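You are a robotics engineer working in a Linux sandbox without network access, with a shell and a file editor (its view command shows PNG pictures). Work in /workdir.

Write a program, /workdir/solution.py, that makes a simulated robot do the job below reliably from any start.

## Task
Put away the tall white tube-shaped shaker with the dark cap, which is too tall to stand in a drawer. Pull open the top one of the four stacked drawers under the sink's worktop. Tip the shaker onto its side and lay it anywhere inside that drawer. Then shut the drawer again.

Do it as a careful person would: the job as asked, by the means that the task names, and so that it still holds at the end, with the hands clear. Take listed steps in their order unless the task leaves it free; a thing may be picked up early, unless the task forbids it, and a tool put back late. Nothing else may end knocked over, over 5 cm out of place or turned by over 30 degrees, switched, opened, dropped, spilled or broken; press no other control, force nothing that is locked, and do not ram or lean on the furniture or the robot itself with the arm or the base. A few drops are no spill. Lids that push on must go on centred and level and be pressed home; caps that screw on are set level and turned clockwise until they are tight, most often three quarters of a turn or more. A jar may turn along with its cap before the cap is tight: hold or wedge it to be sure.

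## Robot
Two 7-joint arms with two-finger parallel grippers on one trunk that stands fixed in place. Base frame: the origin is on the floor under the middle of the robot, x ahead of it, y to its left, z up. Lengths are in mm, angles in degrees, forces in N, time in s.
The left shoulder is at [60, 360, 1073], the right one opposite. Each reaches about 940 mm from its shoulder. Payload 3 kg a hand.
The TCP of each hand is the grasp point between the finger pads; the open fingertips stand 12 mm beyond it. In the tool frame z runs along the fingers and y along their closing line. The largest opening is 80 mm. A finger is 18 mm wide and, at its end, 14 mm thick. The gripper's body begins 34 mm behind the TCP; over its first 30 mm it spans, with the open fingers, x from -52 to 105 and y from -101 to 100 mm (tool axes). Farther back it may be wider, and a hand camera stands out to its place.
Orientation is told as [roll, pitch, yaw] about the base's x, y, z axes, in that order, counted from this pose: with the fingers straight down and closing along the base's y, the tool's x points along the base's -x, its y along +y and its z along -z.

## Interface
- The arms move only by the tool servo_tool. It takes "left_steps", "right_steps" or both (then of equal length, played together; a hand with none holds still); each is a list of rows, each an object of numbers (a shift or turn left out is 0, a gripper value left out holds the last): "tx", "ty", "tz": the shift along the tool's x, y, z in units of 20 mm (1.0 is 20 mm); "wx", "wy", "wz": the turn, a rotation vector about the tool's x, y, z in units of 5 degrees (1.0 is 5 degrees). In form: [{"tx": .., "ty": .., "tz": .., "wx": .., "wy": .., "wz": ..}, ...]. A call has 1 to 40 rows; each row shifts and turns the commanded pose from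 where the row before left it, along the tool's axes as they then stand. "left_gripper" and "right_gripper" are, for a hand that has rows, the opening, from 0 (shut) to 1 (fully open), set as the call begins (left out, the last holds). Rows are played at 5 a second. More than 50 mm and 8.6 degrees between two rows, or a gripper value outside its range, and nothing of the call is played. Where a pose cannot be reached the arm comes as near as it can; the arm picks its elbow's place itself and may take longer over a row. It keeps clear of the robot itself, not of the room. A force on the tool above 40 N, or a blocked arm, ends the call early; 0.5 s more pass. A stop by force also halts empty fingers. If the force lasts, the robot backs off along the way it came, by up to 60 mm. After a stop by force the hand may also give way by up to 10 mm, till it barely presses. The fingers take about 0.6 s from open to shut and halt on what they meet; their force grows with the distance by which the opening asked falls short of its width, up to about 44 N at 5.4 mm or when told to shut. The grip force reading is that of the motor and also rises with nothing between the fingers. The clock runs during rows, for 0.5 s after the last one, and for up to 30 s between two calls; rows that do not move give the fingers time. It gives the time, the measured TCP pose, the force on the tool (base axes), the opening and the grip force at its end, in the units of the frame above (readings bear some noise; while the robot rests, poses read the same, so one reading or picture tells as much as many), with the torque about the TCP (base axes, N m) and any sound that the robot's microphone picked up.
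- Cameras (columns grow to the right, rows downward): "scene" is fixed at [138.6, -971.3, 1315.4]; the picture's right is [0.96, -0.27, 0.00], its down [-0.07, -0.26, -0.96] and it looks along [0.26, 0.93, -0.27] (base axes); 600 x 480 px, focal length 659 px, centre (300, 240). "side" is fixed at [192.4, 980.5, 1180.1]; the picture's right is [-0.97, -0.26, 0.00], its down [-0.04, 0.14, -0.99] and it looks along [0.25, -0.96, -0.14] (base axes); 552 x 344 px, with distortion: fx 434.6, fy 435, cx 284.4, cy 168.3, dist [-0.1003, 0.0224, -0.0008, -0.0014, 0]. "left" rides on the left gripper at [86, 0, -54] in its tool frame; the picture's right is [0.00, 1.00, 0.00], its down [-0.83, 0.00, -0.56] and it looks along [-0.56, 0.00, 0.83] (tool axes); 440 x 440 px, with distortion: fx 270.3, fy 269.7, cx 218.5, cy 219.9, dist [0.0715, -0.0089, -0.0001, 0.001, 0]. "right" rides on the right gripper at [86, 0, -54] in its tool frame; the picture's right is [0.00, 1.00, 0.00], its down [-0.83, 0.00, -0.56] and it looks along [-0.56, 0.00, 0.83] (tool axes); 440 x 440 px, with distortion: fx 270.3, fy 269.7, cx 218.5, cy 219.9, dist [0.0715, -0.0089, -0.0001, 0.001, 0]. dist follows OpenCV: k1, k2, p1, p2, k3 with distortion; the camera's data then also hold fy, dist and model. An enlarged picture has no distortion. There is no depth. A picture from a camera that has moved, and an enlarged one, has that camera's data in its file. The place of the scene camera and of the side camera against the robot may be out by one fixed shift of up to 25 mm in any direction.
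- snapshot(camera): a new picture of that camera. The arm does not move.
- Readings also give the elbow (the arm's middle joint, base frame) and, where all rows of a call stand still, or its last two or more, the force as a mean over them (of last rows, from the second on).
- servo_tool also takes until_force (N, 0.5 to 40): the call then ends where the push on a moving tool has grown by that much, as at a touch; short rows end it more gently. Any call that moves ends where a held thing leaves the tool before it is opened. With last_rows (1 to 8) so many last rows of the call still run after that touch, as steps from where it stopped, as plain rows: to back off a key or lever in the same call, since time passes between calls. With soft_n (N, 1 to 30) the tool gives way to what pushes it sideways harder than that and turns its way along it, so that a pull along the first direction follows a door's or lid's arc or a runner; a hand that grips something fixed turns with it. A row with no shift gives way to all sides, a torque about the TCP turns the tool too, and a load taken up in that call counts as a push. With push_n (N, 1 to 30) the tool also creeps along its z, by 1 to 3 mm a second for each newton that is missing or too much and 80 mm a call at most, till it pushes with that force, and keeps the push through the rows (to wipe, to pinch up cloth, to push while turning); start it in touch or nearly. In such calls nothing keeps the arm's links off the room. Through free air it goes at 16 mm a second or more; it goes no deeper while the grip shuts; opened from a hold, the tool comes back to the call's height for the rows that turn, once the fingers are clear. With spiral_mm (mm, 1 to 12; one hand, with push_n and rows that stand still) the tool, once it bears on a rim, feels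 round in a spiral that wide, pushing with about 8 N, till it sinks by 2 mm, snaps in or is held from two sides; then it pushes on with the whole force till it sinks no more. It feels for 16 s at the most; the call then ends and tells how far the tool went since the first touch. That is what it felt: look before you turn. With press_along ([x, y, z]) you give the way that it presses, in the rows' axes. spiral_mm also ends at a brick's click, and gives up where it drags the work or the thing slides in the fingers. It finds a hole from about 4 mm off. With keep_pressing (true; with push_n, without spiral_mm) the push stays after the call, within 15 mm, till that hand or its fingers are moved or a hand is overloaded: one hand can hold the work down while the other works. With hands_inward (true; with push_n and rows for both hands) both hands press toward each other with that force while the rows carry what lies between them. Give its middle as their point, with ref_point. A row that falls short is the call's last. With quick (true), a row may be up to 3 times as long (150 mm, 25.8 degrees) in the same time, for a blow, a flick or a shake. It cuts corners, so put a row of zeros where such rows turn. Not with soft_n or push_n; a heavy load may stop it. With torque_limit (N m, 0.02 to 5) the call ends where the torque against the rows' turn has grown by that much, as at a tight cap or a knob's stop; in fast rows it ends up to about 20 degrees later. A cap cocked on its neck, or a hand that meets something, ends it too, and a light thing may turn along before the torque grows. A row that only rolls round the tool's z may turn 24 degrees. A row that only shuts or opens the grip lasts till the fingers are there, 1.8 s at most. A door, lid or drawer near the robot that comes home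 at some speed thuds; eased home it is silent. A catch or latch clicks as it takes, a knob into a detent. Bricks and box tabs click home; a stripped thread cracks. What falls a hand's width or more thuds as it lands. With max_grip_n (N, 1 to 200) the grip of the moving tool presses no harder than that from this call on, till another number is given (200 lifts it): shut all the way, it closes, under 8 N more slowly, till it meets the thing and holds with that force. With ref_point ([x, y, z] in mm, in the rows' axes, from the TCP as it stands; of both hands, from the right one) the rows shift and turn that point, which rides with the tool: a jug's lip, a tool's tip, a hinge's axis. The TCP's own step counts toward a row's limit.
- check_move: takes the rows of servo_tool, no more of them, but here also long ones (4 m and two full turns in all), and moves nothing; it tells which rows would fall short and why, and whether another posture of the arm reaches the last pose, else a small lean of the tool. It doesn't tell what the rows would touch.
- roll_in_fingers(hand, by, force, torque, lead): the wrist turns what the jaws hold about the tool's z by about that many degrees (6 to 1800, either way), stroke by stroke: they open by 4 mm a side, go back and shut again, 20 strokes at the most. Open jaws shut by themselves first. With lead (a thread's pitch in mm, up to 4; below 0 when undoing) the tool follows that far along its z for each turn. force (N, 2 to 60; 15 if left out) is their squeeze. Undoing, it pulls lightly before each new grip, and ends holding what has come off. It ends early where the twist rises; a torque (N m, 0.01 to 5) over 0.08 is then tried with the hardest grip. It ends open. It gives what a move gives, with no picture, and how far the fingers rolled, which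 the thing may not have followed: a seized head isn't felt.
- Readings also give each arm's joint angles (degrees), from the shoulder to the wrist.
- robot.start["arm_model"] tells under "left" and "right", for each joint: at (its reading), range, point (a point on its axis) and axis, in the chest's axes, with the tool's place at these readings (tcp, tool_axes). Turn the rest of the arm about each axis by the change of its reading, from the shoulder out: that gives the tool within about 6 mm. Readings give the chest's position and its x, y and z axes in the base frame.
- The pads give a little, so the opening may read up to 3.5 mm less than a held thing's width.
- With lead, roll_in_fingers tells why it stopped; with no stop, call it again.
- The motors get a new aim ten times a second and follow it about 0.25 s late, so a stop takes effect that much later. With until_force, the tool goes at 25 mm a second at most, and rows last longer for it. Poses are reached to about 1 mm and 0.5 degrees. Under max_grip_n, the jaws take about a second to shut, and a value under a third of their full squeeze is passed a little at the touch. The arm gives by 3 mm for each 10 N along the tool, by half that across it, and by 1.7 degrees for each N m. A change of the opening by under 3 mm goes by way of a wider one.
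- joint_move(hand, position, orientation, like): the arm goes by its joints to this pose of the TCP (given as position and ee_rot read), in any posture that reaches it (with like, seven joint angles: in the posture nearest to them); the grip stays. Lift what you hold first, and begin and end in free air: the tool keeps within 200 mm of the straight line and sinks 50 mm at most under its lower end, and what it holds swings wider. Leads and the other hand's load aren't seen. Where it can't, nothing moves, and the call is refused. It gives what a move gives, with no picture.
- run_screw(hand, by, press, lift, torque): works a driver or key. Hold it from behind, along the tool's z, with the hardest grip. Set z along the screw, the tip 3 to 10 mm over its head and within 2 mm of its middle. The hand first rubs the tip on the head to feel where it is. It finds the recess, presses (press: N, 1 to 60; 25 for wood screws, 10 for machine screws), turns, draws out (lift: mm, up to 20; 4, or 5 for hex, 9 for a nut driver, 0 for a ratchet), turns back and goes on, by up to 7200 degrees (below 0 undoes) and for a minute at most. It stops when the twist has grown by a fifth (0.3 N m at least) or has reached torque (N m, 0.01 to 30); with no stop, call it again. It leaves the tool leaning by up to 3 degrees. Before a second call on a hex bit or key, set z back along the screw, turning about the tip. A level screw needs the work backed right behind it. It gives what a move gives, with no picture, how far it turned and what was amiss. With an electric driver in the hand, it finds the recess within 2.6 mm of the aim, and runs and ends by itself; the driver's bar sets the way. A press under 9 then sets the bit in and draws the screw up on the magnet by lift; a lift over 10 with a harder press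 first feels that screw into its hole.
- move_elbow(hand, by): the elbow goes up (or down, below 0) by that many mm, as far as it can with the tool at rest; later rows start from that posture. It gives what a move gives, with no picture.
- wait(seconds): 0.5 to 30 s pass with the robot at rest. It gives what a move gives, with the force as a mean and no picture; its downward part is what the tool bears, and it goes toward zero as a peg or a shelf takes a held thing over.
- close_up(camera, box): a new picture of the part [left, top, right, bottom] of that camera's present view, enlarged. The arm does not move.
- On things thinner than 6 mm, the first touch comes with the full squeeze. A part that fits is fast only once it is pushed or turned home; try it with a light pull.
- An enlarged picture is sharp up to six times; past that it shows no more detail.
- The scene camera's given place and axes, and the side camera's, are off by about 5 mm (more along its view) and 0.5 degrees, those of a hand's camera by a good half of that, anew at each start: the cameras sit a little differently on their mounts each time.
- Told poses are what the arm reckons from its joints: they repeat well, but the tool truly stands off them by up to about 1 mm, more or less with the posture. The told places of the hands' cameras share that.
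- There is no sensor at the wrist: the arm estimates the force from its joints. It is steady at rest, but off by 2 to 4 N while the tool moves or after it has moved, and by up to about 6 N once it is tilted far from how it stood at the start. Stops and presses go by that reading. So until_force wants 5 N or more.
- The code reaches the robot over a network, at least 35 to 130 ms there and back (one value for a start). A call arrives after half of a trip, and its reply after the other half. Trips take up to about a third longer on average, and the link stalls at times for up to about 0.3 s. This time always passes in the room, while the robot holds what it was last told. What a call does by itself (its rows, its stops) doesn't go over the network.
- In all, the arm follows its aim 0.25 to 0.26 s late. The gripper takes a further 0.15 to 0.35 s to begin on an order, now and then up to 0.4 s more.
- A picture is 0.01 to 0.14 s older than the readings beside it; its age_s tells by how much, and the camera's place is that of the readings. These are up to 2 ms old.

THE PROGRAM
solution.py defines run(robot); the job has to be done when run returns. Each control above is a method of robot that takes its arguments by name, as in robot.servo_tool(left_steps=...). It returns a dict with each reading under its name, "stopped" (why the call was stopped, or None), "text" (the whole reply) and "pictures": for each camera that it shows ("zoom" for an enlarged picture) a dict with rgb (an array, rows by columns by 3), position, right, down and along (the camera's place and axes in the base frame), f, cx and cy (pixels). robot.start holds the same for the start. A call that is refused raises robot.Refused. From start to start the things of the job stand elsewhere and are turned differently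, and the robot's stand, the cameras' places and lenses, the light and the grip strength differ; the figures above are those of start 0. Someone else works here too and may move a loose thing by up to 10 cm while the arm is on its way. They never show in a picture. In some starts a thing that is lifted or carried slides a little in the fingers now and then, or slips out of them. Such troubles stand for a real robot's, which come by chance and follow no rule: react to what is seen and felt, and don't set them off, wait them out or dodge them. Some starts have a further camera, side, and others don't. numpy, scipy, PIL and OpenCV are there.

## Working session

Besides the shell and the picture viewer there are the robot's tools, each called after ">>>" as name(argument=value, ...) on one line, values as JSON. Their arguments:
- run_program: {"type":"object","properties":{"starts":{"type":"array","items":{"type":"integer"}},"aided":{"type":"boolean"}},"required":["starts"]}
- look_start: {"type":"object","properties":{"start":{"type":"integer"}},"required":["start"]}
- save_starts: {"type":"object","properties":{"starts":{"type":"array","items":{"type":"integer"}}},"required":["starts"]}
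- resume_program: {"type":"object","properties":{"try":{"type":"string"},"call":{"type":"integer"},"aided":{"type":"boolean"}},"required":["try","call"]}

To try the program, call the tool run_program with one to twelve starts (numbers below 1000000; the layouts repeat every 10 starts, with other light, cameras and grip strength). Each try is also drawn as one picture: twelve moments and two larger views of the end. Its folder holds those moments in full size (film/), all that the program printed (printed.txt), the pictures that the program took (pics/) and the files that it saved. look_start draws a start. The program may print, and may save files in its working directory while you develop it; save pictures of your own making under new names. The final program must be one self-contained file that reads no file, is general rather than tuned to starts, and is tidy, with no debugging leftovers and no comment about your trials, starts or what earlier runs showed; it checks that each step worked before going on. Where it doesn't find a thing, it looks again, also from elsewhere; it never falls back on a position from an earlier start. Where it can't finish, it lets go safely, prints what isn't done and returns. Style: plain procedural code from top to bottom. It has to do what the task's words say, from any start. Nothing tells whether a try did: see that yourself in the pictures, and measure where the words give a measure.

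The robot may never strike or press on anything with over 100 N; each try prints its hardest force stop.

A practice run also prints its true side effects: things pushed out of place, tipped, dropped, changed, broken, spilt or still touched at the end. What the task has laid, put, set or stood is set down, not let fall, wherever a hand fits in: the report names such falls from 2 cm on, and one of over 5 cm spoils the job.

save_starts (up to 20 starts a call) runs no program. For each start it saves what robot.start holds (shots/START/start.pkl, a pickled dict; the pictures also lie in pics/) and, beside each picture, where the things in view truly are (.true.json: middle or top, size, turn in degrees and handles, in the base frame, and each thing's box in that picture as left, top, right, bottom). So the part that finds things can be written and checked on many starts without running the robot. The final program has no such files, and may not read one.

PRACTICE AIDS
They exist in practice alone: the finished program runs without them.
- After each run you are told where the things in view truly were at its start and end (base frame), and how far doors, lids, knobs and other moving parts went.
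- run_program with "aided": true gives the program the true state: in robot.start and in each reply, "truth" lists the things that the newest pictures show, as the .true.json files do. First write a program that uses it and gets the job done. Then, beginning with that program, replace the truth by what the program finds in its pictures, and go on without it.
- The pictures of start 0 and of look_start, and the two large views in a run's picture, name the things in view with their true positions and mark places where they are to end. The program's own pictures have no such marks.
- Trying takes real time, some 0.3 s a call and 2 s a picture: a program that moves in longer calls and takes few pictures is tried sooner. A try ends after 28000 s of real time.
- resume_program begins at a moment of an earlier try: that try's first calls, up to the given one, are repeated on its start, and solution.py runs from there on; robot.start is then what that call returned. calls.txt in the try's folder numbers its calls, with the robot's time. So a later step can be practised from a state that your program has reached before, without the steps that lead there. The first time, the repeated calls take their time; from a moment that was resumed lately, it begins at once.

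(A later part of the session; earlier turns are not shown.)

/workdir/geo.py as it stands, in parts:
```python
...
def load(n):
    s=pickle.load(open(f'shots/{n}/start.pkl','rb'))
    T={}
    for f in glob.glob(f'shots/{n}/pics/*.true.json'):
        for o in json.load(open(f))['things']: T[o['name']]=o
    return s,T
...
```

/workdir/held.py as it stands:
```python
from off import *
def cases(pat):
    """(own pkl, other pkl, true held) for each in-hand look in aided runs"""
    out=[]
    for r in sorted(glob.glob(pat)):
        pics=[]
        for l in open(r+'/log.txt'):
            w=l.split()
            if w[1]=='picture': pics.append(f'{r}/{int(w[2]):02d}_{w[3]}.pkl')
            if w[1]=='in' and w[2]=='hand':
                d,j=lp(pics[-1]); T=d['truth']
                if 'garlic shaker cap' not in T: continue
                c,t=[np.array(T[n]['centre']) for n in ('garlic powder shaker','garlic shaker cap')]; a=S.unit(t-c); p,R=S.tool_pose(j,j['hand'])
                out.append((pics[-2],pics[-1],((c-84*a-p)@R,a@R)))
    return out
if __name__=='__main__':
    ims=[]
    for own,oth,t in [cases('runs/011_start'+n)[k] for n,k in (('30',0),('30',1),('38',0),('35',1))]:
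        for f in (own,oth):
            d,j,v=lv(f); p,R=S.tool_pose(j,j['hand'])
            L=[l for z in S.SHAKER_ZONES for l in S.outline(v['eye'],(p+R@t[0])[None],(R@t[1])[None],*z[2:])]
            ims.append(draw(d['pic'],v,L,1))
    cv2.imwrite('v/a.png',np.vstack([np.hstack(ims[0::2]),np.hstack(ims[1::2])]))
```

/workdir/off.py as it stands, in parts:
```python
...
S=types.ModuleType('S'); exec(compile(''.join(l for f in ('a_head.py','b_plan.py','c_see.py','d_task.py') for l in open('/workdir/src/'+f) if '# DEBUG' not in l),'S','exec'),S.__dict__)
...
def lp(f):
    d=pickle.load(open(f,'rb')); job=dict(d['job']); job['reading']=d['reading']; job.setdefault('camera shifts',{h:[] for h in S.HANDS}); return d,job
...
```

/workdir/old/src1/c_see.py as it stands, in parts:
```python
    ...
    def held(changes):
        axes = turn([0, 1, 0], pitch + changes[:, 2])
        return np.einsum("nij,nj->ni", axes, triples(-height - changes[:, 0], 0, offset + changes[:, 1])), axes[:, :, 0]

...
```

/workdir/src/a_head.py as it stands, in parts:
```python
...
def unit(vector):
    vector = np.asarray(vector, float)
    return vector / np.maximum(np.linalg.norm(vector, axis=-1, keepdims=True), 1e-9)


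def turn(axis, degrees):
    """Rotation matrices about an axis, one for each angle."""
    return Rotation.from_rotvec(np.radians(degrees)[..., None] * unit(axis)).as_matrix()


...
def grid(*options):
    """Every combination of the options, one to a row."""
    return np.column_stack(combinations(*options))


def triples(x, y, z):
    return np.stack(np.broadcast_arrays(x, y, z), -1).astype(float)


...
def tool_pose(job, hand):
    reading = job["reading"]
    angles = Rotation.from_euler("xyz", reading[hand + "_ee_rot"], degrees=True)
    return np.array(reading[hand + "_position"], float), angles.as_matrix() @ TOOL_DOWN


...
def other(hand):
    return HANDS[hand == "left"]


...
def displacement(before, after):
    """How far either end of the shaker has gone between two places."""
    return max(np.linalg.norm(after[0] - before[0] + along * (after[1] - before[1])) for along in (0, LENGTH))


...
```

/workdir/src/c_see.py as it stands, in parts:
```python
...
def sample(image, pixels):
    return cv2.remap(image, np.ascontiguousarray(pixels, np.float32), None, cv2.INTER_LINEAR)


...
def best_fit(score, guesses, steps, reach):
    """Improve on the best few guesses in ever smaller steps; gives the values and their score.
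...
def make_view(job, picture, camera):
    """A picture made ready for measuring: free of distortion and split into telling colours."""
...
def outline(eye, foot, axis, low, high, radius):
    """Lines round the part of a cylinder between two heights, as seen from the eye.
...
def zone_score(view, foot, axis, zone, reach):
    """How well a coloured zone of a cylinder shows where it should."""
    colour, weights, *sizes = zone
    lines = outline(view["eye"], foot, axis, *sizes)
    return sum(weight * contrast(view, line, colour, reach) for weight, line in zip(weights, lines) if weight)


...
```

View /workdir/v/a.png

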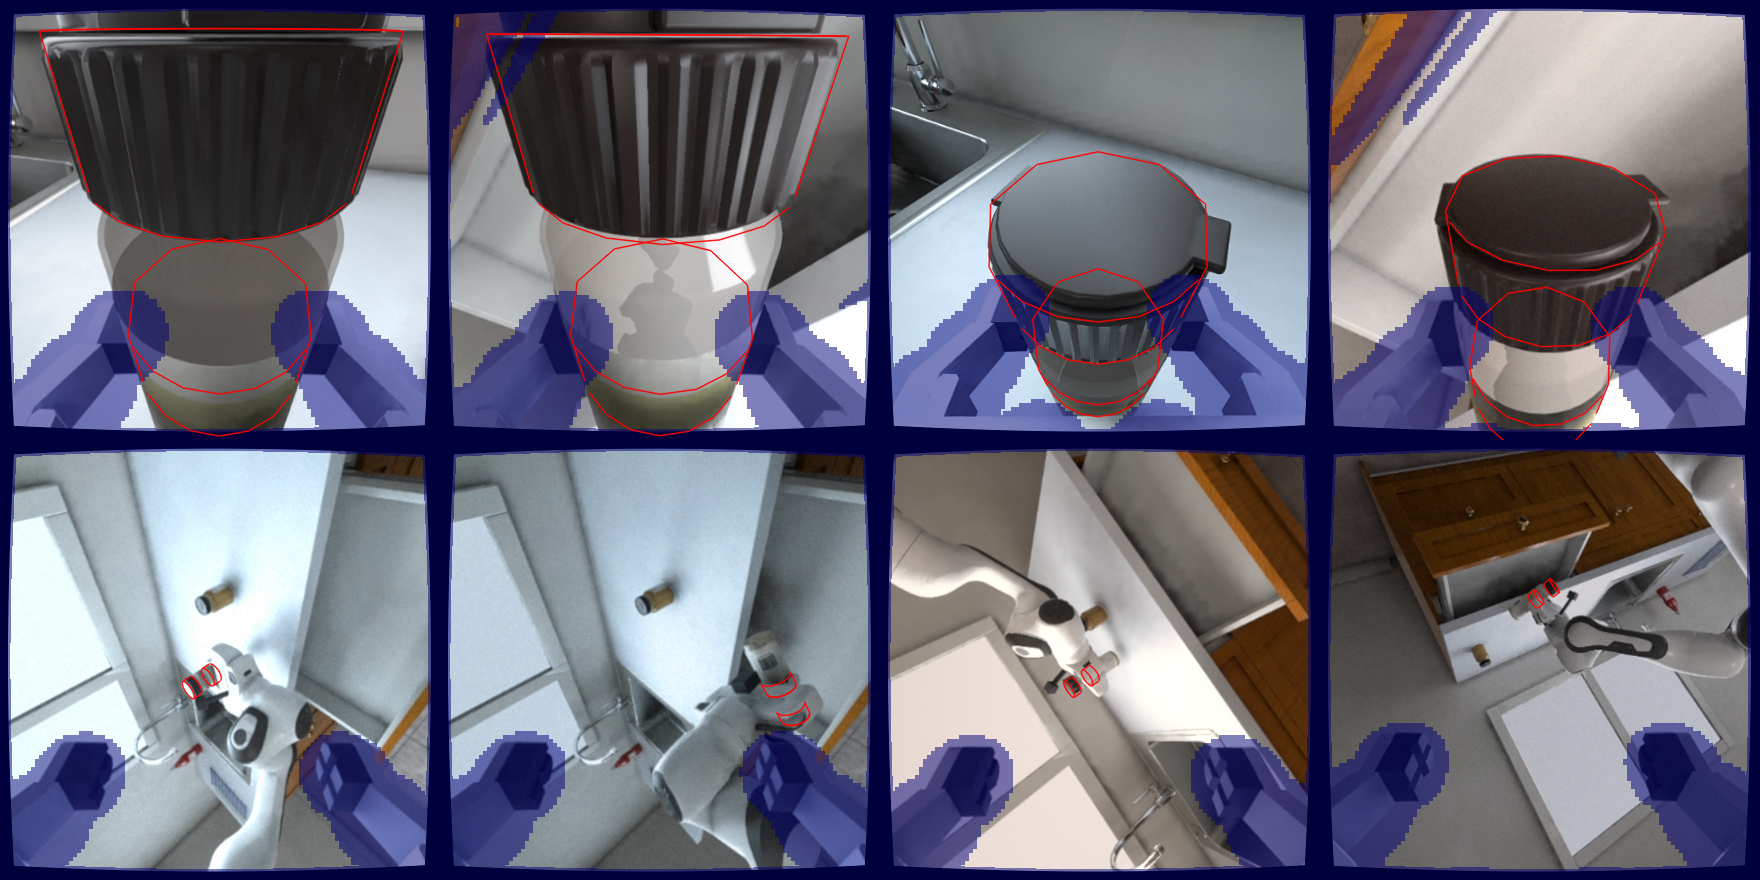

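```bash
cd /workdir && cat > mkheld.py <<'E'
from held import *
D=[]
C=cases('runs/01[0-9]_*')
for r in sorted(glob.glob('runs/00[567]_*')):
    hand=sorted(glob.glob(r+'/*near*'))[0].split('_')[-1][:-4]
    ls=sorted(glob.glob(r+'/*log_'+hand+'*')); lo=sorted(glob.glob(r+'/*log_'+S.other(hand)+'*'))
    for k in (0,1):
        d,j=lp(max(ls[k],lo[k])); T=d['truth']; p,R=S.tool_pose(j,hand)
        c,t=[np.array(T[n]['centre']) for n in ('garlic powder shaker','garlic shaker cap')]; a=S.unit(t-c)
        C.append((ls[k],lo[k],((c-84*a-p)@R,a@R)))
last=None
for own,oth,t in C:
    if last is not None and os.path.dirname(own)==last[0] and S.displacement(t,last[1])<5 and np.abs(S.tool_pose(lp(own)[1],lp(own)[0]['cam'])[1]-last[2]).max()<0.2: continue
    vs=[]
    for f in (own,oth):
        d,j=lp(f); cal='v/cal_'+os.path.basename(os.path.dirname(f))+'.npy'
        if os.path.exists(cal): j['camera shifts']={h:[x,x] for h,x in zip(S.HANDS,np.load(cal))}
        vs.append((d['pic'],d['cam'],j))
    pose=S.tool_pose(j,vs[0][1]); last=(os.path.dirname(own),t,pose[1])
    D.append(dict(name=own[5:-4],raw=vs,pose=pose,truth=t))
pickle.dump(D,open('v/held.pkl','wb')); print(len(D))
E
python3 mkheld.py && cat > h1.py <<'E'
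from off import *
D=pickle.load(open('v/held.pkl','rb'))
def places(c):
    T=S.turn([0,1,0],c[:,2]); return np.einsum('nij,nj->ni',T,S.triples(-c[:,0],0,c[:,1])),T[:,:,0]
def par(t):
    pitch=-np.degrees(np.arctan2(t[1][2],t[1][0])); f=t[0]@S.turn([0,1,0],pitch); return np.array([-f[0],f[2],pitch])
G=S.grid(range(50,161,4),range(-9,22,3),range(-48,49,4))
def evaluate(make,show=0.12,sel=None):
    M=[];E=[]
    for d in D[sel or slice(None)]:
        views=[S.make_view(j,p,c) for p,c,j in copy.deepcopy(d['raw'])]; P,R=d['pose']; t=par(d['truth'])
        f=make(views)
        def sc(c,r):
            ft,ax=places(c); return f(P+ft@R.T,ax@R.T,r)
        near=(np.abs(G-t)<=[7,5,7]).all(1); far=(np.abs(G-t)>[18,99,18]).any(1)
        a,ma=S.best_fit(sc,G[near],(3,3,3),3); b,mb=S.best_fit(sc,G[far],(3,3,3),3)
        if (np.abs(b-t)<[10,99,10]).all(): mb=ma-0.3
        M.append(ma-mb); E.append(a-t)
        if ma-mb<show: print(d['name'],t,'true',a-t,'%.2f'%ma,'false',b-t,'%.2f'%mb)
    M=np.array(M);E=np.array(E); print('n',len(M),'neg',(M<0).sum(),'margin pct',np.percentile(M*100,[0,5,20,50]),'err mean',E.mean(0),'sd',E.std(0),'max',abs(E).max(0))
if __name__=='__main__':
    def base(views):
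        return lambda ft,ax,r: sum(w*S.zone_score(v,ft,ax,z,r) for v,p in zip(views,((.3,.7),(.2,.2))) for z,w in zip(S.SHAKER_ZONES,p))
    evaluate(base)
E
time python3 h1.py
```

```text
46
011_start30/21_left [89.5  3.4  0. ] true [ 1.8 -2.7 -1.4] 0.68 false [27.1 -0.   3.4] 0.67
011_start30/23_left [90.1  4.3  0.2] true [ 0.8 -1.4 -1.3] 0.46 false [25.6 -3.  11.2] 0.39
011_start31/19_left [121.9   0.8   0.1] true [-1.  -0.3  0.1] 0.54 false [-10.5  -6.   42.7] 0.55
011_start31/21_left [121.5   0.9  -0.2] true [-2.  -2.4  0.4] 0.54 false [ 1.6 11.5 22.7] 0.66
011_start33/19_left [89.6  4.7 -0. ] true [ 1.8 -1.9 -2.2] 0.63 false [21.8 17.8 30.8] 0.60
011_start35/17_left [116.2   2.5   0.6] true [-5.4 -3.5  0.8] 0.39 false [-4.3  1.3 46.9] 0.59
011_start35/19_left [116.5   2.1   0.6] true [-0.2 -3.3 -2. ] 0.69 false [10.1 19.3 30.9] 0.70
011_start37/19_left [110.9   3.1  -0. ] true [ 0.3 -0.7 -1.2] 0.65 false [16.7 -4.2 20.4] 0.76
011_start37/23_left [120.    6.8  13.8] true [-1.4 -1.5 -0.6] 0.72 false [-0.6  6.1 12.1] 0.69
011_start39/21_left [115.1   3.7  -0.5] true [-1.1 -1.2  0.3] 0.56 false [12.2  4.2 47.9] 0.53
011_start39/23_left [113.8   4.3   2.2] true [-2.  -2.1  0.2] 0.65 false [ 2.8 15.5 23.3] 0.63
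011_start39/25_left [113.8   4.5   8.3] true [-1.1 -3.5 -1.4] 0.51 false [ 3.1 10.8 17.8] 0.61
011_start39/27_left [117.3   5.7  16.2] true [-1.9 -2.6 -1.7] 0.47 false [40.3  0.6  2.8] 0.52
006_start2/09_log_left [90.8  2.8  0.5] true [ 0.  -3.4 -1.3] 0.50 false [24.  -6.6  9.1] 0.40
006_start4/10_log_left [90.1  0.6 -0.3] true [ 0.3 -1.3 -0.8] 0.49 false [-1.6 18.9 16.1] 0.44
006_start6/09_log_left [88.5  1.8 -0.1] true [ 2.8 -1.  -1.7] 0.46 false [ 32.6   9.8 -37.7] 0.37
006_start7/10_log_left [110.8  -0.2  -0.3] true [-1.2  0.3 -0.5] 0.63 false [ 3.1 21.3 26.1] 0.65
006_start8/11_log_right [119.    2.4   6.2] true [-2.8 -1.2 -2.3] 0.63 false [-0.4  9.7 22.8] 0.62
007_start10/10_log_left [85.3  9.7  0.5] true [ 4.1 -0.5 -4.8] 0.51 false [15.2 -4.8 19.4] 0.46
007_start11/10_log_left [89.6  1.  -0. ] true [-3.2 -2.   1.8] 0.43 false [-0.2 16.9 14. ] 0.44
007_start13/10_log_left [88.5  1.4  0.2] true [2.3 1.1 0.4] 0.47 false [ 17.1   0.  -15. ] 0.38
007_start18/11_log_right [122.1   1.    5.6] true [-2.3 -1.4 -3.7] 0.53 false [-1.9  6.5 16.4] 0.60
n 46 neg 10 margin pct [-20.  -10.3  -0.8  12.6] err mean [-0.5 -1.9 -0.8] sd [2.  1.2 1.8] max [7.7 5.9 8.3]
real	0m29.745s
user	0m28.114s
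sys	0m0.817s
```

```bash
cd /workdir && cat > h2.py <<'E'
import h1
from h1 import *
h1.G=S.grid(range(50,161,4),range(-6,13,3),range(-48,49,4))
def con(view,lines,colour,reach):
    offsets=(lines-view["eye"]).astype(np.float32); projected=offsets@view["matrix"].T.astype(np.float32)
    ahead=np.maximum(projected[...,2:],1); pixels=np.where(ahead>1,projected[...,:2]/ahead,-1e4)
    middle,course=(pixels[:,1:]+pixels[:,:-1])/2,np.diff(pixels,axis=1)
    aside=S.unit(course[...,::-1]*[1,-1])*np.maximum(reach*view["focal"]/ahead[:,1:],1.2)
    distance=np.linalg.norm(offsets[:,1:]+offsets[:,:-1],axis=-1)/2; l,r=middle+aside,middle-aside
    seen=(S.sample(view["depth"],l)>distance)&(S.sample(view["depth"],r)>distance)
    return (np.tanh(S.sample(view[colour],l)-S.sample(view[colour],r))*seen).mean(1),seen.mean(1)
def zs(v,ft,ax,zone,r,bias,ab=False):
    col,W,*sz=zone; t=0
    for w,l in zip(W,S.outline(v['eye'],ft,ax,*sz)):
        if w:
            c,s=con(v,l,col,r); t=t+w*((np.abs(c) if ab else c)-bias*s)
    return t
Y,C=S.SHAKER_ZONES
B1=("dark",(0,.5,0,.5,0),112,148,27); B2=("dark",(.2,.4,0,.4,0),0,80,27)
def variant(wo,wx,bias,rs=1):
    def make(views):
        def f(ft,ax,r):
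            t=0
            for v,W,k in zip(views,(wo,wx),(rs,1)):
                for z,w,ab in zip((Y,C,B1,B2),W,(0,0,1,1)):
                    if w: t=t+w*zs(v,ft,ax,z,r*k,bias,ab)
            return t
        return f
    return make
if __name__=='__main__':
    for a in sys.argv[1:]:
        print(a); evaluate(variant(*eval(a)),show=0.02)
E
export OMP_NUM_THREADS=1
python3 h2.py "(.3,.7,0,0),(.2,.2,0,0),0" "(.3,.7,0,0),(.2,.2,0,0),0.3" "(.3,.7,0,0),(.4,.5,0,0),0.3" > /tmp/a & python3 h2.py "(.3,.7,.3,0),(.4,.5,0,.4),0.3" "(.3,.7,.3,0),(.4,.5,0,.4),0.3,0.4" > /tmp/b; wait; cat /tmp/a /tmp/b
```

```text
(.3,.7,0,0),(.2,.2,0,0),0
011_start30/21_left [89.5  3.4  0. ] true [ 1.8 -2.7 -1.4] 0.68 false [27.1 -0.   3.4] 0.67
011_start31/19_left [121.9   0.8   0.1] true [-1.  -0.3  0.1] 0.54 false [-10.5  -6.   42.7] 0.55
011_start31/21_left [121.5   0.9  -0.2] true [-2.  -2.4  0.4] 0.54 false [ 1.6 11.5 22.7] 0.66
011_start35/17_left [116.2   2.5   0.6] true [-5.4 -3.5  0.8] 0.39 false [-4.3  1.3 46.9] 0.59
011_start37/19_left [110.9   3.1  -0. ] true [ 0.3 -0.7 -1.2] 0.65 false [16.7 -4.2 20.4] 0.76
011_start39/25_left [113.8   4.5   8.3] true [-1.1 -3.5 -1.4] 0.51 false [40.   9.9 16.7] 0.58
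011_start39/27_left [117.3   5.7  16.2] true [-1.9 -2.6 -1.7] 0.47 false [40.3  0.6  2.8] 0.52
006_start8/11_log_right [119.    2.4   6.2] true [-2.8 -1.2 -2.3] 0.63 false [-0.4  9.7 22.8] 0.62
007_start18/11_log_right [122.1   1.    5.6] true [-2.3 -1.4 -3.7] 0.53 false [-1.9  6.5 16.4] 0.60
n 46 neg 7 margin pct [-20.   -9.8   2.7  19.1] err mean [-0.5 -1.9 -0.8] sd [2.  1.2 1.8] max [7.7 5.9 8.3]
(.3,.7,0,0),(.2,.2,0,0),0.3
011_start30/21_left [89.5  3.4  0. ] true [ 1.7 -2.7 -1.4] 0.33 false [27.1 -0.   3.4] 0.37
011_start31/19_left [121.9   0.8   0.1] true [-1.  -0.6 -0.2] 0.26 false [-10.5  -6.   42.7] 0.25
011_start31/21_left [121.5   0.9  -0.2] true [-2.1 -2.8 -0.2] 0.30 false [ 0.3 11.6 22.9] 0.33
011_start35/17_left [116.2   2.5   0.6] true [-5.6 -3.3  1. ] 0.14 false [-4.3  1.3 46.9] 0.32
011_start37/19_left [110.9   3.1  -0. ] true [ 0.3 -0.7 -1.2] 0.33 false [16.7 -4.2 20.4] 0.41
011_start39/25_left [113.8   4.5   8.3] true [-1.2 -3.4 -1.3] 0.23 false [40.   9.9 16.7] 0.22
011_start39/27_left [117.3   5.7  16.2] true [-1.7 -3.3 -2.7] 0.16 false [-0.9  2.3 20. ] 0.22
007_start18/11_log_right [122.1   1.    5.6] true [-3.8 -3.  -6. ] 0.27 false [-1.9  6.5 16.4] 0.25
n 46 neg 5 margin pct [-17.8  -5.6   4.6  16.7] err mean [-0.6 -2.  -1. ] sd [1.9 1.3 1.9] max [7.7 5.9 8.3]
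(.3,.7,0,0),(.4,.5,0,0),0.3
011_start30/21_left [89.5  3.4  0. ] true [ 1.7 -2.6 -1.4] 0.37 false [27.1 -0.   3.4] 0.45
011_start31/19_left [121.9   0.8   0.1] true [-1.1 -0.1  0.4] 0.30 false [  8.4 -10.3 -20.7] 0.34
011_start31/21_left [121.5   0.9  -0.2] true [-1.7 -2.9 -0.3] 0.32 false [-0.9 11.7 23.2] 0.32
011_start35/17_left [116.2   2.5   0.6] true [-5.6 -3.3  1. ] 0.14 false [-4.3  1.3 46.9] 0.32
011_start35/19_left [116.5   2.1   0.6] true [ 0.5 -3.  -2.8] 0.46 false [  6.7 -12.1 -18.1] 0.45
011_start37/19_left [110.9   3.1  -0. ] true [ 6.2  0.4 -0.4] 0.33 false [26.1 -4.4 20.4] 0.44
011_start39/21_left [115.1   3.7  -0.5] true [ 1.7 -5.6 -8. ] 0.31 false [  5.5 -11.6 -16.5] 0.31
006_start5/09_log_left [90.2  0.4 -0.1] true [ 1.7 -0.7  0.9] 0.20 false [ 13.7  -0.1 -12.5] 0.28
n 46 neg 5 margin pct [-17.8  -7.8   6.6  18.3] err mean [ 0.  -2.1 -1.3] sd [2.2 1.8 2.3] max [7.7 8.1 8.3]
(.3,.7,.3,0),(.4,.5,0,.4),0.3
011_start30/21_left [89.5  3.4  0. ] true [ 1.6 -2.1 -2.3] 0.44 false [27.1 -0.3  3.1] 0.55
011_start30/23_left [90.1  4.3  0.2] true [ 0.7 -1.  -0.9] 0.24 false [22.4 -0.5 13.9] 0.22
011_start31/21_left [121.5   0.9  -0.2] true [-1.7 -2.1  0.7] 0.41 false [-1.8 13.3 25.3] 0.43
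011_start35/17_left [116.2   2.5   0.6] true [ 4.7 -0.6 -3.9] 0.11 false [-3.8  1.3 47. ] 0.52
011_start37/19_left [110.9   3.1  -0. ] true [ 0.4 -0.7 -1.3] 0.29 false [26.7 -4.3 20.5] 0.62
011_start38/19_right [120.    3.7  12.1] true [-3.7 -7.8 -0.1] 0.32 false [43.4 -2.2  1.5] 0.31
011_start39/21_left [115.1   3.7  -0.5] true [ 4.7 -5.3 -8.7] 0.20 false [11.8  5.9 50.6] 0.37
007_start18/11_log_right [122.1   1.    5.6] true [-2.4  0.1  4.4] 0.40 false [-1.9  6.  15.2] 0.42
n 46 neg 6 margin pct [-41.  -16.    6.   23.8] err mean [ 0.2 -1.4 -0.8] sd [1.9 1.6 2. ] max [5.4 7.8 8.7]
(.3,.7,.3,0),(.4,.5,0,.4),0.3,0.4
011_start30/21_left [89.5  3.4  0. ] true [ 0.8 -3.1 -2.5] 0.26 false [27.7 -0.9  2. ] 0.35
011_start31/21_left [121.5   0.9  -0.2] true [-1.7 -1.6  1.5] 0.28 false [-2.5 13.6 25.7] 0.31
011_start33/19_left [89.6  4.7 -0. ] true [ 2.5 -3.2 -3.5] 0.25 false [70.8 -4.6  5.8] 0.28
011_start35/17_left [116.2   2.5   0.6] true [ 4.7 -0.5 -3.8] 0.03 false [-3.7  1.7 47.4] 0.26
011_start37/19_left [110.9   3.1  -0. ] true [-0.3 -1.  -1. ] 0.12 false [26.2 -4.3 20.5] 0.53
011_start38/19_right [120.    3.7  12.1] true [ 0.3 -0.6 -0.1] 0.30 false [17.9 -5.2  8.9] 0.30
011_start39/21_left [115.1   3.7  -0.5] true [ 1.1 -1.1  0.4] 0.07 false [21.7  6.2 50.3] 0.23
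011_start39/25_left [113.8   4.5   8.3] true [-0.7 -2.   0.7] 0.14 false [-36.3  -8.    3. ] 0.13
n 46 neg 6 margin pct [-41.  -14.5   3.5  18.7] err mean [ 0.4 -1.3 -0.9] sd [1.9 1.3 2. ] max [6.6 5.1 8.1]
```

```bash
cd /workdir && cat > h3.py <<'E'
import h1
from h1 import *
import h2
def region(view,cols=('dark',),step=10,sym=False):
    H,W=view['dark'].shape
    px=S.grid(np.arange(step/2,W,step),np.arange(step/2,H,step))
    px=px[S.sample(view['depth'],px[None])[0]>70]
    rays=S.unit(np.c_[px,np.ones(len(px))]@np.linalg.inv(view['matrix']).T).astype(np.float32)
    val=np.stack([S.sample(cv2.blur(view[c],(5,5)),px[None])[0]*k for c,k in cols],1); val-=val.mean(0); val/=np.sqrt((val**2).sum())
    def f(ft,ax,r):
        o=(view['eye']-ft).astype(np.float32); ax=ax.astype(np.float32)
        oa=(o*ax).sum(1)[:,None]; da=ax@rays.T
        a=1-da**2+1e-9; b=o@rays.T-oa*da; c=(o*o).sum(1)[:,None]-oa**2-26.5**2
        disc=b*b-a*c; root=np.sqrt(np.maximum(disc,0)); h1_=oa+da*(-b-root)/a; h2_=oa+da*(-b+root)/a
        hit=(disc>0)&(b<0)&(np.minimum(h1_,h2_)<175)
        k=np.where(hit,np.digitize(h1_,EDGES)+1,0)+8*np.arange(len(ft))[:,None]
        n=np.bincount(k.ravel(),minlength=8*len(ft))
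        return sum((np.bincount(k.ravel(),np.tile(v,len(ft)),8*len(ft))**2/(n+3)).reshape(-1,8).sum(1) for v in val.T)
    return f
EDGES=[85,109,122,150,175]
def variant(cols,wr,wo,wx,bias=0.):
    def make(views):
        f=region(views[0],cols); g=h2.variant(wo,wx,bias)(views)
        return lambda ft,ax,r: wr*f(ft,ax,r)+g(ft,ax,r)
    return make
Z=(0,0,0,0)
if __name__=='__main__':
    for a in sys.argv[1:]:
        print(a); evaluate(variant(*eval(a)),show=0.02)
E
export OMP_NUM_THREADS=1
python3 h3.py "[('dark',1)],1,Z,Z" "[('dark',1),('yellow',.5)],1,Z,Z" > /tmp/a & python3 h3.py "[('dark',1)],1.5,(.3,.7,0,0),(.2,.2,0,0)" "[('dark',1),('yellow',.5)],1.5,(.3,.7,0,0),(.2,.2,0,0),.3"> /tmp/b; wait; cat /tmp/a /tmp/b
```

```text
[('dark',1)],1,Z,Z
010_start20/19_left [89.5  3.3  0.6] true [ 0.1  0.1 -1.3] 0.71 false [-23.7  -0.2  -4.5] 0.72
010_start20/21_left [89.9  2.7  0.2] true [ 1.4 -2.4 -2.9] 0.65 false [-26.5   4.7   2.6] 0.64
010_start28/25_left [90.8  2.7  0.1] true [ 0.8  0.8 -0.4] 0.71 false [-25.9   1.3  -0.9] 0.70
011_start30/21_left [89.5  3.4  0. ] true [-1.1 -1.4 -0.6] 0.76 false [-29.6   0.2   0.7] 0.75
011_start30/23_left [90.1  4.3  0.2] true [ 1.3 -2.5 -4. ] 0.50 false [-27.9  -1.   -2.1] 0.49
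011_start31/19_left [121.9   0.8   0.1] true [ 0.9 -3.1 -6.9] 0.55 false [-32.7   1.2   2.1] 0.61
011_start31/21_left [121.5   0.9  -0.2] true [ 1.2 -1.8 -1.5] 0.64 false [-62.8 -10.5 -13.8] 0.66
011_start32/19_left [89.1  3.8  0.3] true [ 2.3 -4.5 -3.9] 0.56 false [-22.7  -3.2  -5.2] 0.55
011_start33/21_left [91.3  6.9  2.5] true [ 0.1 -0.5 -1. ] 0.49 false [-26.8  -0.7  -2. ] 0.47
011_start35/17_left [116.2   2.5   0.6] true [-1.4 -1.5 -3.5] 0.47 false [-31.6   0.7   2. ] 0.54
011_start35/19_left [116.5   2.1   0.6] true [ 2.5 -0.8 -1.6] 0.58 false [-57.4 -11.5 -19.1] 0.60
011_start36/17_left [90.1  2.6 -0. ] true [-0.6  0.8 -0.5] 0.73 false [-25.6   1.7  -0.6] 0.72
011_start36/19_left [89.1  3.1  0.4] true [ 1.6 -3.6 -4.2] 0.73 false [-23.9  -0.8  -4.1] 0.73
011_start37/19_left [110.9   3.1  -0. ] true [-2.9  0.9  0.4] 0.44 false [-64.5  -1.6  -5.4] 0.43
011_start37/21_left [118.6   6.7   7.1] true [ 2. -0. -2.] 0.59 false [-58.6 -17.2 -27.4] 0.61
011_start37/23_left [120.    6.8  13.8] true [ 3.6  0.1 -1.3] 0.65 false [ 7.9  7.8 12.8] 0.65
011_start38/19_right [120.    3.7  12.1] true [-10.4  -1.4  -1.6] 0.27 false [-71.   -1.    2.4] 0.42
011_start39/21_left [115.1   3.7  -0.5] true [-0.7 -0.9 -2.5] 0.42 false [-65.9  -1.5  -3.6] 0.41
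011_start39/25_left [113.8   4.5   8.3] true [5.2 2.8 4.1] 0.47 false [10.3 10.8 15.5] 0.47
005_start0/09_log_left [90.2  1.9 -0.7] true [-0.6  1.7  1.3] 0.69 false [-25.2   2.5  -0.4] 0.69
006_start1/10_log_left [89.9  1.7 -0.8] true [0.7 3.1 2.2] 0.52 false [-21.4  -4.9  -8.3] 0.50
006_start2/09_log_left [90.8  2.8  0.5] true [-1.7  3.9  4.2] 0.57 false [-23.8  -1.9  -4.4] 0.56
006_start3/10_log_left [89.4  2.9  0.7] true [ 0.7 -2.  -2.4] 0.56 false [-22.5  -7.5  -9.3] 0.55
006_start5/09_log_left [90.2  0.4 -0.1] true [-0.9 -2.5 -1. ] 0.58 false [-29.5  -1.2   0.3] 0.57
006_start6/09_log_left [88.5  1.8 -0.1] true [2.1 4.1 1.8] 0.57 false [-22.9  -0.9  -3.8] 0.56
006_start7/10_log_left [110.8  -0.2  -0.3] true [ 0.1 -0.6 -3. ] 0.65 false [-57.8  -6.9 -14.6] 0.66
006_start8/11_log_right [119.    2.4   6.2] true [2.4 0.8 4.9] 0.60 false [-31.8 -15.  -20.3] 0.59
007_start10/10_log_left [85.3  9.7  0.5] true [ 1.  -4.6 -4.4] 0.49 false [-27.5  -5.7  -4.5] 0.48
007_start11/10_log_left [89.6  1.  -0. ] true [ 0.5 -2.8 -2. ] 0.62 false [-26.8  -5.2  -4. ] 0.61
007_start12/09_log_left [91.2  1.6 -0. ] true [ 0.  -2.2 -2.4] 0.62 false [-25.6   1.1  -1.9] 0.62
007_start13/10_log_left [88.5  1.4  0.2] true [ 2.5 -2.5 -2.8] 0.49 false [-21.   -4.9  -7.6] 0.48
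007_start15/09_log_left [90.8  1.3 -0.1] true [ 1.  -1.3 -1. ] 0.62 false [-26.3  -2.5  -2.4] 0.62
007_start16/09_log_left [91.4  2.4 -0.7] true [ 0.8 -1.9 -2.4] 0.71 false [-25.   -6.   -6.8] 0.71
007_start18/11_log_right [122.1   1.    5.6] true [-0.4 -3.3 -2.5] 0.67 false [-32.5 -12.3 -22.5] 0.65
n 46 neg 11 margin pct [-14.5  -5.2  -0.1   0.8] err mean [ 0.6 -0.5 -1. ] sd [2.3 2.3 2.5] max [10.4  4.6  6.9]
[('dark',1),('yellow',.5)],1,Z,Z
010_start20/19_left [89.5  3.3  0.6] true [ 1.3 -2.1 -3.9] 0.71 false [-23.7  -0.2  -4.5] 0.72
010_start20/21_left [89.9  2.7  0.2] true [ 1.4 -2.4 -2.9] 0.65 false [-26.5   4.7   2.6] 0.64
010_start28/25_left [90.8  2.7  0.1] true [ 0.7 -1.8 -2.1] 0.71 false [-25.8   1.3  -1. ] 0.70
011_start30/21_left [89.5  3.4  0. ] true [-1.2 -2.5 -1.3] 0.76 false [-29.6   0.2   0.7] 0.75
011_start30/23_left [90.1  4.3  0.2] true [ 1.3 -2.5 -4.1] 0.51 false [-27.9  -1.   -2.1] 0.50
011_start31/19_left [121.9   0.8   0.1] true [ 0.9 -3.1 -6.9] 0.55 false [-32.7   1.2   2.1] 0.61
011_start31/21_left [121.5   0.9  -0.2] true [ 1.2 -1.8 -1.5] 0.64 false [-62.8 -10.5 -13.8] 0.66
011_start32/19_left [89.1  3.8  0.3] true [ 2.4 -4.6 -3.9] 0.57 false [-22.7  -3.2  -5.2] 0.55
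011_start35/17_left [116.2   2.5   0.6] true [-1.4 -1.5 -3.5] 0.47 false [-31.6   0.7   2. ] 0.54
011_start35/19_left [116.5   2.1   0.6] true [ 2.5 -0.8 -1.6] 0.58 false [-57.4 -11.5 -19.1] 0.60
011_start36/17_left [90.1  2.6 -0. ] true [-0.6  0.8 -0.5] 0.73 false [-25.6   1.7  -0.6] 0.72
011_start36/19_left [89.1  3.1  0.4] true [ 1.6 -3.6 -4.2] 0.73 false [-23.9  -0.8  -4.1] 0.73
011_start37/19_left [110.9   3.1  -0. ] true [-2.9  0.9  0.4] 0.44 false [-63.6  -4.3  -7.6] 0.43
011_start37/21_left [118.6   6.7   7.1] true [ 2. -0. -2.] 0.58 false [-58.6 -17.2 -27.4] 0.61
011_start37/23_left [120.    6.8  13.8] true [ 3.5 -0.1 -1.6] 0.65 false [ 7.9  7.8 12.8] 0.65
011_start38/19_right [120.    3.7  12.1] true [-10.3  -1.5  -1.7] 0.27 false [-71.   -1.    2.4] 0.41
011_start39/21_left [115.1   3.7  -0.5] true [-0.7 -0.9 -2.5] 0.42 false [-65.9  -1.5  -3.6] 0.41
011_start39/25_left [113.8   4.5   8.3] true [5.2 2.8 4.1] 0.47 false [10.3 10.8 15.5] 0.47
005_start0/09_log_left [90.2  1.9 -0.7] true [-0.6  1.7  1.3] 0.69 false [-25.2   2.5  -0.4] 0.69
006_start1/10_log_left [89.9  1.7 -0.8] true [ 1.6 -0.5 -1. ] 0.52 false [-21.3  -5.2  -8.5] 0.50
006_start2/09_log_left [90.8  2.8  0.5] true [ 0.6 -3.3 -1.9] 0.57 false [-23.8  -1.9  -4.4] 0.56
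006_start3/10_log_left [89.4  2.9  0.7] true [ 0.7 -2.6 -2.7] 0.56 false [-23.6  -5.   -6.9] 0.55
006_start5/09_log_left [90.2  0.4 -0.1] true [-0.9 -2.5 -1. ] 0.58 false [-29.5  -1.2   0.3] 0.57
006_start6/09_log_left [88.5  1.8 -0.1] true [1.9 3.4 1.5] 0.57 false [-22.2  -4.4  -6.7] 0.56
006_start7/10_log_left [110.8  -0.2  -0.3] true [ 0.1 -0.6 -3. ] 0.65 false [-57.8  -6.9 -14.6] 0.66
006_start8/11_log_right [119.    2.4   6.2] true [2.4 0.8 4.9] 0.60 false [-31.8 -15.  -20.3] 0.59
007_start10/10_log_left [85.3  9.7  0.5] true [ 1.  -4.6 -4.4] 0.50 false [-27.5  -5.7  -4.5] 0.49
007_start11/10_log_left [89.6  1.  -0. ] true [ 0.4 -3.  -2.1] 0.62 false [-26.8  -5.2  -4. ] 0.62
007_start12/09_log_left [91.2  1.6 -0. ] true [ 0.  -2.2 -2.4] 0.62 false [-25.   -0.6  -3.3] 0.62
007_start13/10_log_left [88.5  1.4  0.2] true [ 2.5 -2.5 -2.8] 0.49 false [-21.   -4.8  -7.6] 0.48
007_start15/09_log_left [90.8  1.3 -0.1] true [ 1.  -1.3 -1. ] 0.62 false [-25.3  -3.2  -3.5] 0.62
007_start16/09_log_left [91.4  2.4 -0.7] true [ 0.8 -1.9 -2.4] 0.71 false [-25.   -5.8  -6.6] 0.71
007_start18/11_log_right [122.1   1.    5.6] true [-0.4 -3.3 -2.5] 0.66 false [-32.5 -12.3 -22.5] 0.64
n 46 neg 10 margin pct [-14.5  -5.2  -0.1   1. ] err mean [ 0.7 -1.1 -1.5] sd [2.3 2.1 2.3] max [10.3  4.6  6.9]
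[('dark',1)],1.5,(.3,.7,0,0),(.2,.2,0,0)
011_start31/21_left [121.5   0.9  -0.2] true [-1.9 -3.1 -0.6] 1.43 false [ 4.2 11.1 21.9] 1.54
011_start35/17_left [116.2   2.5   0.6] true [-5.3 -3.6  0.5] 0.99 false [  7.6 -10.1 -16.3] 1.05
011_start39/25_left [113.8   4.5   8.3] true [ 1.5 -2.7 -2.9] 1.08 false [16.8  9.5 16.1] 1.07
n 46 neg 2 margin pct [-11.5   1.1  15.4  37.8] err mean [-0.2 -1.9 -1.2] sd [1.6 1.2 1.1] max [5.3 4.7 3.5]
[('dark',1),('yellow',.5)],1.5,(.3,.7,0,0),(.2,.2,0,0),.3
011_start31/21_left [121.5   0.9  -0.2] true [-1.9 -3.6 -1.3] 1.17 false [ 4.2 11.1 21.9] 1.19
011_start35/17_left [116.2   2.5   0.6] true [-4.8 -6.  -2.4] 0.73 false [  7.8 -10.6 -17. ] 0.82
011_start39/21_left [115.1   3.7  -0.5] true [ 2.7 -6.3 -9.5] 0.84 false [  4.9  -9.1 -13.7] 0.83
n 46 neg 2 margin pct [-9.5  1.8 14.7 40.9] err mean [ 0.1 -2.3 -1.9] sd [1.6 1.8 2.3] max [ 4.8  9.  10.6]
```

```bash
cd /workdir && cat > h4.py <<'E'
import h1
from h1 import *
import h2
def region(view,step=12,sym=False,two=False):
    H,W=view['dark'].shape
    px=S.grid(np.arange(step/2,W,step),np.arange(step/2,H,step))
    px=px[S.sample(view['depth'],px[None])[0]>70]
    rays=S.unit(np.c_[px,np.ones(len(px))]@np.linalg.inv(view['matrix']).T).astype(np.float32)
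    im=cv2.blur(view['dark'],(5,5))
    if sym: im=np.minimum(im,im[:,::-1])
    val=S.sample(im,px[None])[0]; val=S.unit(val-val.mean())
    def f(ft,ax,r):
        o=(view['eye']-ft).astype(np.float32); ax=ax.astype(np.float32)
        oa=(o*ax).sum(1)[:,None]; da=ax@rays.T
        a=1-da**2+1e-9; b=o@rays.T-oa*da; c=(o*o).sum(1)[:,None]-oa**2-26.5**2
        disc=b*b-a*c; root=np.sqrt(np.maximum(disc,0)); h1_=oa+da*(-b-root)/a; h2_=oa+da*(-b+root)/a
        cap=((disc>0)&(b<0)&(np.minimum(h1_,h2_)<175)&(h1_>150)).astype(np.float32)
        n=cap.sum(1)
        return cap@val/np.sqrt(n*(1-n/len(val))+5)
    return f
def variant(sym,wr,wo,wx,bias=0.):
    def make(views):
        f=region(views[0],sym=sym); g=h2.variant(wo,wx,bias)(views)
        return lambda ft,ax,r: wr*f(ft,ax,r)+g(ft,ax,r)
    return make
Z=(0,0,0,0)
if __name__=='__main__':
    for a in sys.argv[1:]:
        print(a); evaluate(variant(*eval(a)),show=0.03)
E
export OMP_NUM_THREADS=1
python3 h4.py "0,2,(.3,.7,0,0),(.2,.2,0,0)" "1,2,(.3,.7,0,0),(.2,.2,0,0)" "1,3,(.3,.7,0,0),(.2,.2,0,0)" > /tmp/a & python3 h4.py "0,2,(.3,.7,.3,0),(.2,.2,0,.2)" "1,2,(.3,.7,.3,0),(.2,.2,0,.2)" "1,2,(.3,.7,0,0),Z"> /tmp/b; wait; cat /tmp/a /tmp/b
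```

```text
0,2,(.3,.7,0,0),(.2,.2,0,0)
011_start31/19_left [121.9   0.8   0.1] true [ 3.1 -0.3 -0.4] 1.60 false [18.4 14.  24.3] 1.67
011_start31/21_left [121.5   0.9  -0.2] true [-2.1 -3.8 -1.5] 2.08 false [ 3.9 11.1 22. ] 2.16
011_start35/17_left [116.2   2.5   0.6] true [ 6.9  0.1 -4.9] 1.48 false [43.1  2.8 47.7] 1.61
011_start37/19_left [110.9   3.1  -0. ] true [5.6 0.7 0.9] 1.43 false [23.4 -4.3 20.3] 1.70
011_start38/19_right [120.    3.7  12.1] true [10.2 -2.3  3.8] 1.35 false [18.6 -1.7  4.2] 1.38
011_start39/21_left [115.1   3.7  -0.5] true [ 8.3 -4.7 -8.4] 1.26 false [ 19.6 -11.9 -16.1] 1.41
011_start39/25_left [113.8   4.5   8.3] true [ 0.4 -2.4 -2.2] 1.68 false [13.7  9.9 16.7] 1.80
n 46 neg 7 margin pct [-26.8 -12.3   9.3  27.9] err mean [ 0.9 -2.  -1.7] sd [2.5 1.3 2. ] max [10.2  4.7  8.4]
1,2,(.3,.7,0,0),(.2,.2,0,0)
011_start31/19_left [121.9   0.8   0.1] true [ 5.6 -1.7 -3. ] 1.54 false [25.3 -2.6  5.5] 1.76
011_start31/21_left [121.5   0.9  -0.2] true [-2.1 -3.8 -1.4] 2.20 false [ 4.4 11.4 22.5] 2.30
011_start35/17_left [116.2   2.5   0.6] true [ 9.6  1.2 -3.5] 1.47 false [46.4  2.5 47.8] 1.74
011_start37/19_left [110.9   3.1  -0. ] true [5.6 0.7 1. ] 1.60 false [16.9 -4.3 20.2] 1.99
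011_start38/19_right [120.    3.7  12.1] true [11.2 -2.2  3.8] 1.60 false [19.6 -1.8  4. ] 1.64
011_start39/21_left [115.1   3.7  -0.5] true [ 6.9 -0.6 -2.7] 1.28 false [47.   6.6 51.6] 1.64
011_start39/25_left [113.8   4.5   8.3] true [ 0.3 -2.8 -2.5] 2.00 false [13.7  9.8 16.5] 2.17
n 46 neg 7 margin pct [-39.2 -25.2   7.5  27.7] err mean [ 1.  -1.8 -1.6] sd [2.8 1.2 1.6] max [11.2  4.4  8. ]
1,3,(.3,.7,0,0),(.2,.2,0,0)
011_start31/19_left [121.9   0.8   0.1] true [ 5.7 -1.4 -3.1] 2.10 false [23.5 -2.4  6.4] 2.44
011_start31/21_left [121.5   0.9  -0.2] true [-1.4 -4.3 -2.3] 3.07 false [ 4.1 11.1 21.9] 3.13
011_start35/17_left [116.2   2.5   0.6] true [10.5  1.2 -4. ] 2.07 false [42.4  2.8 47.5] 2.39
011_start37/19_left [110.9   3.1  -0. ] true [10.   0.  -1.3] 2.24 false [23.5 -4.4 20.1] 2.64
011_start38/19_right [120.    3.7  12.1] true [12.9 -2.1  3.6] 2.19 false [19.6 -1.8  4. ] 2.23
011_start39/21_left [115.1   3.7  -0.5] true [ 7.2 -0.8 -2.7] 1.69 false [47.1  6.7 52.4] 2.22
011_start39/25_left [113.8   4.5   8.3] true [ 3.3 -1.3 -1.7] 2.91 false [13.4  9.9 16.7] 2.99
007_start16/09_log_left [91.4  2.4 -0.7] true [ 0.1 -2.3 -2. ] 3.20 false [  3.2 -15.8 -12.8] 3.24
n 46 neg 8 margin pct [-53.3 -33.4   7.5  21. ] err mean [ 1.4 -1.6 -1.6] sd [3.2 1.1 1.6] max [12.9  4.4  8. ]
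0,2,(.3,.7,.3,0),(.2,.2,0,.2)
011_start31/19_left [121.9   0.8   0.1] true [-2.8 -3.8 -2.9] 1.66 false [24.1 -2.7  5.7] 1.82
011_start31/21_left [121.5   0.9  -0.2] true [-1.5 -2.   0.7] 2.27 false [ 6.5 13.4 25.5] 2.45
011_start35/17_left [116.2   2.5   0.6] true [ 5.9  0.  -4.2] 1.53 false [49.3  2.6 47.2] 1.86
011_start37/19_left [110.9   3.1  -0. ] true [6.1 1.  0.2] 1.48 false [23.5 -4.2 20.3] 2.00
011_start38/19_right [120.    3.7  12.1] true [-1.1 -0.7  0.6] 1.61 false [18.6 -2.   4. ] 1.68
011_start39/21_left [115.1   3.7  -0.5] true [ 8.1 -5.8 -8.5] 1.29 false [43.4  6.5 52. ] 1.69
011_start39/25_left [113.8   4.5   8.3] true [ 0.7 -1.2 -0.9] 1.84 false [13.6 10.5 17.8] 2.09
n 46 neg 7 margin pct [-51.7 -30.6  18.   35.9] err mean [ 0.6 -1.4 -1. ] sd [2.  1.2 1.6] max [8.1 5.8 8.5]
1,2,(.3,.7,.3,0),(.2,.2,0,.2)
011_start31/19_left [121.9   0.8   0.1] true [ 5.2 -4.5 -9. ] 1.61 false [25.2 -2.7  5.4] 1.92
011_start31/21_left [121.5   0.9  -0.2] true [-1.5 -2.   0.7] 2.40 false [ 6.1 13.4 25.6] 2.57
011_start35/17_left [116.2   2.5   0.6] true [ 6.8 -4.3 -9.7] 1.50 false [46.6  2.  47.9] 1.98
011_start37/19_left [110.9   3.1  -0. ] true [ 8.7  1.5 -0.2] 1.69 false [17.1 -4.1 20.3] 2.27
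011_start38/19_right [120.    3.7  12.1] true [11.8 -2.1  3.8] 1.88 false [22.2 -5.3  8.8] 1.98
011_start39/21_left [115.1   3.7  -0.5] true [ 8.2 -5.6 -8.1] 1.35 false [46.9  6.4 52. ] 1.93
011_start39/25_left [113.8   4.5   8.3] true [ 3.2 -2.8 -3. ] 2.22 false [13.3 10.4 17.3] 2.47
007_start18/11_log_right [122.1   1.    5.6] true [-1.3 -0.2 -1.2] 2.26 false [ -5.9 -14.2 -23.1] 2.23
n 46 neg 7 margin pct [-58.3 -44.1  14.   34.4] err mean [ 1.3 -1.5 -1.4] sd [2.8 1.5 2.3] max [11.8  5.6  9.7]
1,2,(.3,.7,0,0),Z
011_start31/19_left [121.9   0.8   0.1] true [ 5.  -0.4 -1.3] 1.45 false [25.4 -2.8  5.3] 1.72
011_start31/21_left [121.5   0.9  -0.2] true [-1.5 -4.4 -2.4] 2.19 false [ 4.1 11.1 22. ] 2.28
011_start35/17_left [116.2   2.5   0.6] true [ 9.6  1.2 -3.5] 1.47 false [46.4  2.5 47.8] 1.74
011_start37/19_left [110.9   3.1  -0. ] true [5.6 0.7 1.1] 1.51 false [16.9 -4.3 20.2] 1.97
011_start38/19_right [120.    3.7  12.1] true [11.2 -2.2  3.8] 1.55 false [19.5 -1.8  4. ] 1.60
011_start39/21_left [115.1   3.7  -0.5] true [ 7.2 -0.8 -2.7] 1.18 false [47.   6.6 51.6] 1.65
011_start39/25_left [113.8   4.5   8.3] true [ 3.8 -0.5 -0.6] 2.06 false [13.3  9.9 16.7] 2.20
011_start39/27_left [117.3   5.7  16.2] true [ 4.3 -1.2  0.1] 1.90 false [13.3  0.6  3.3] 1.94
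006_start8/11_log_right [119.    2.4   6.2] true [-1.5 -0.8 -2.6] 2.04 false [ 3.3 11.5 19. ] 2.03
n 46 neg 8 margin pct [-46.7 -26.8   4.1  27.6] err mean [ 1.3 -1.5 -1. ] sd [2.7 1.7 2.2] max [11.2  6.7 10.8]
```

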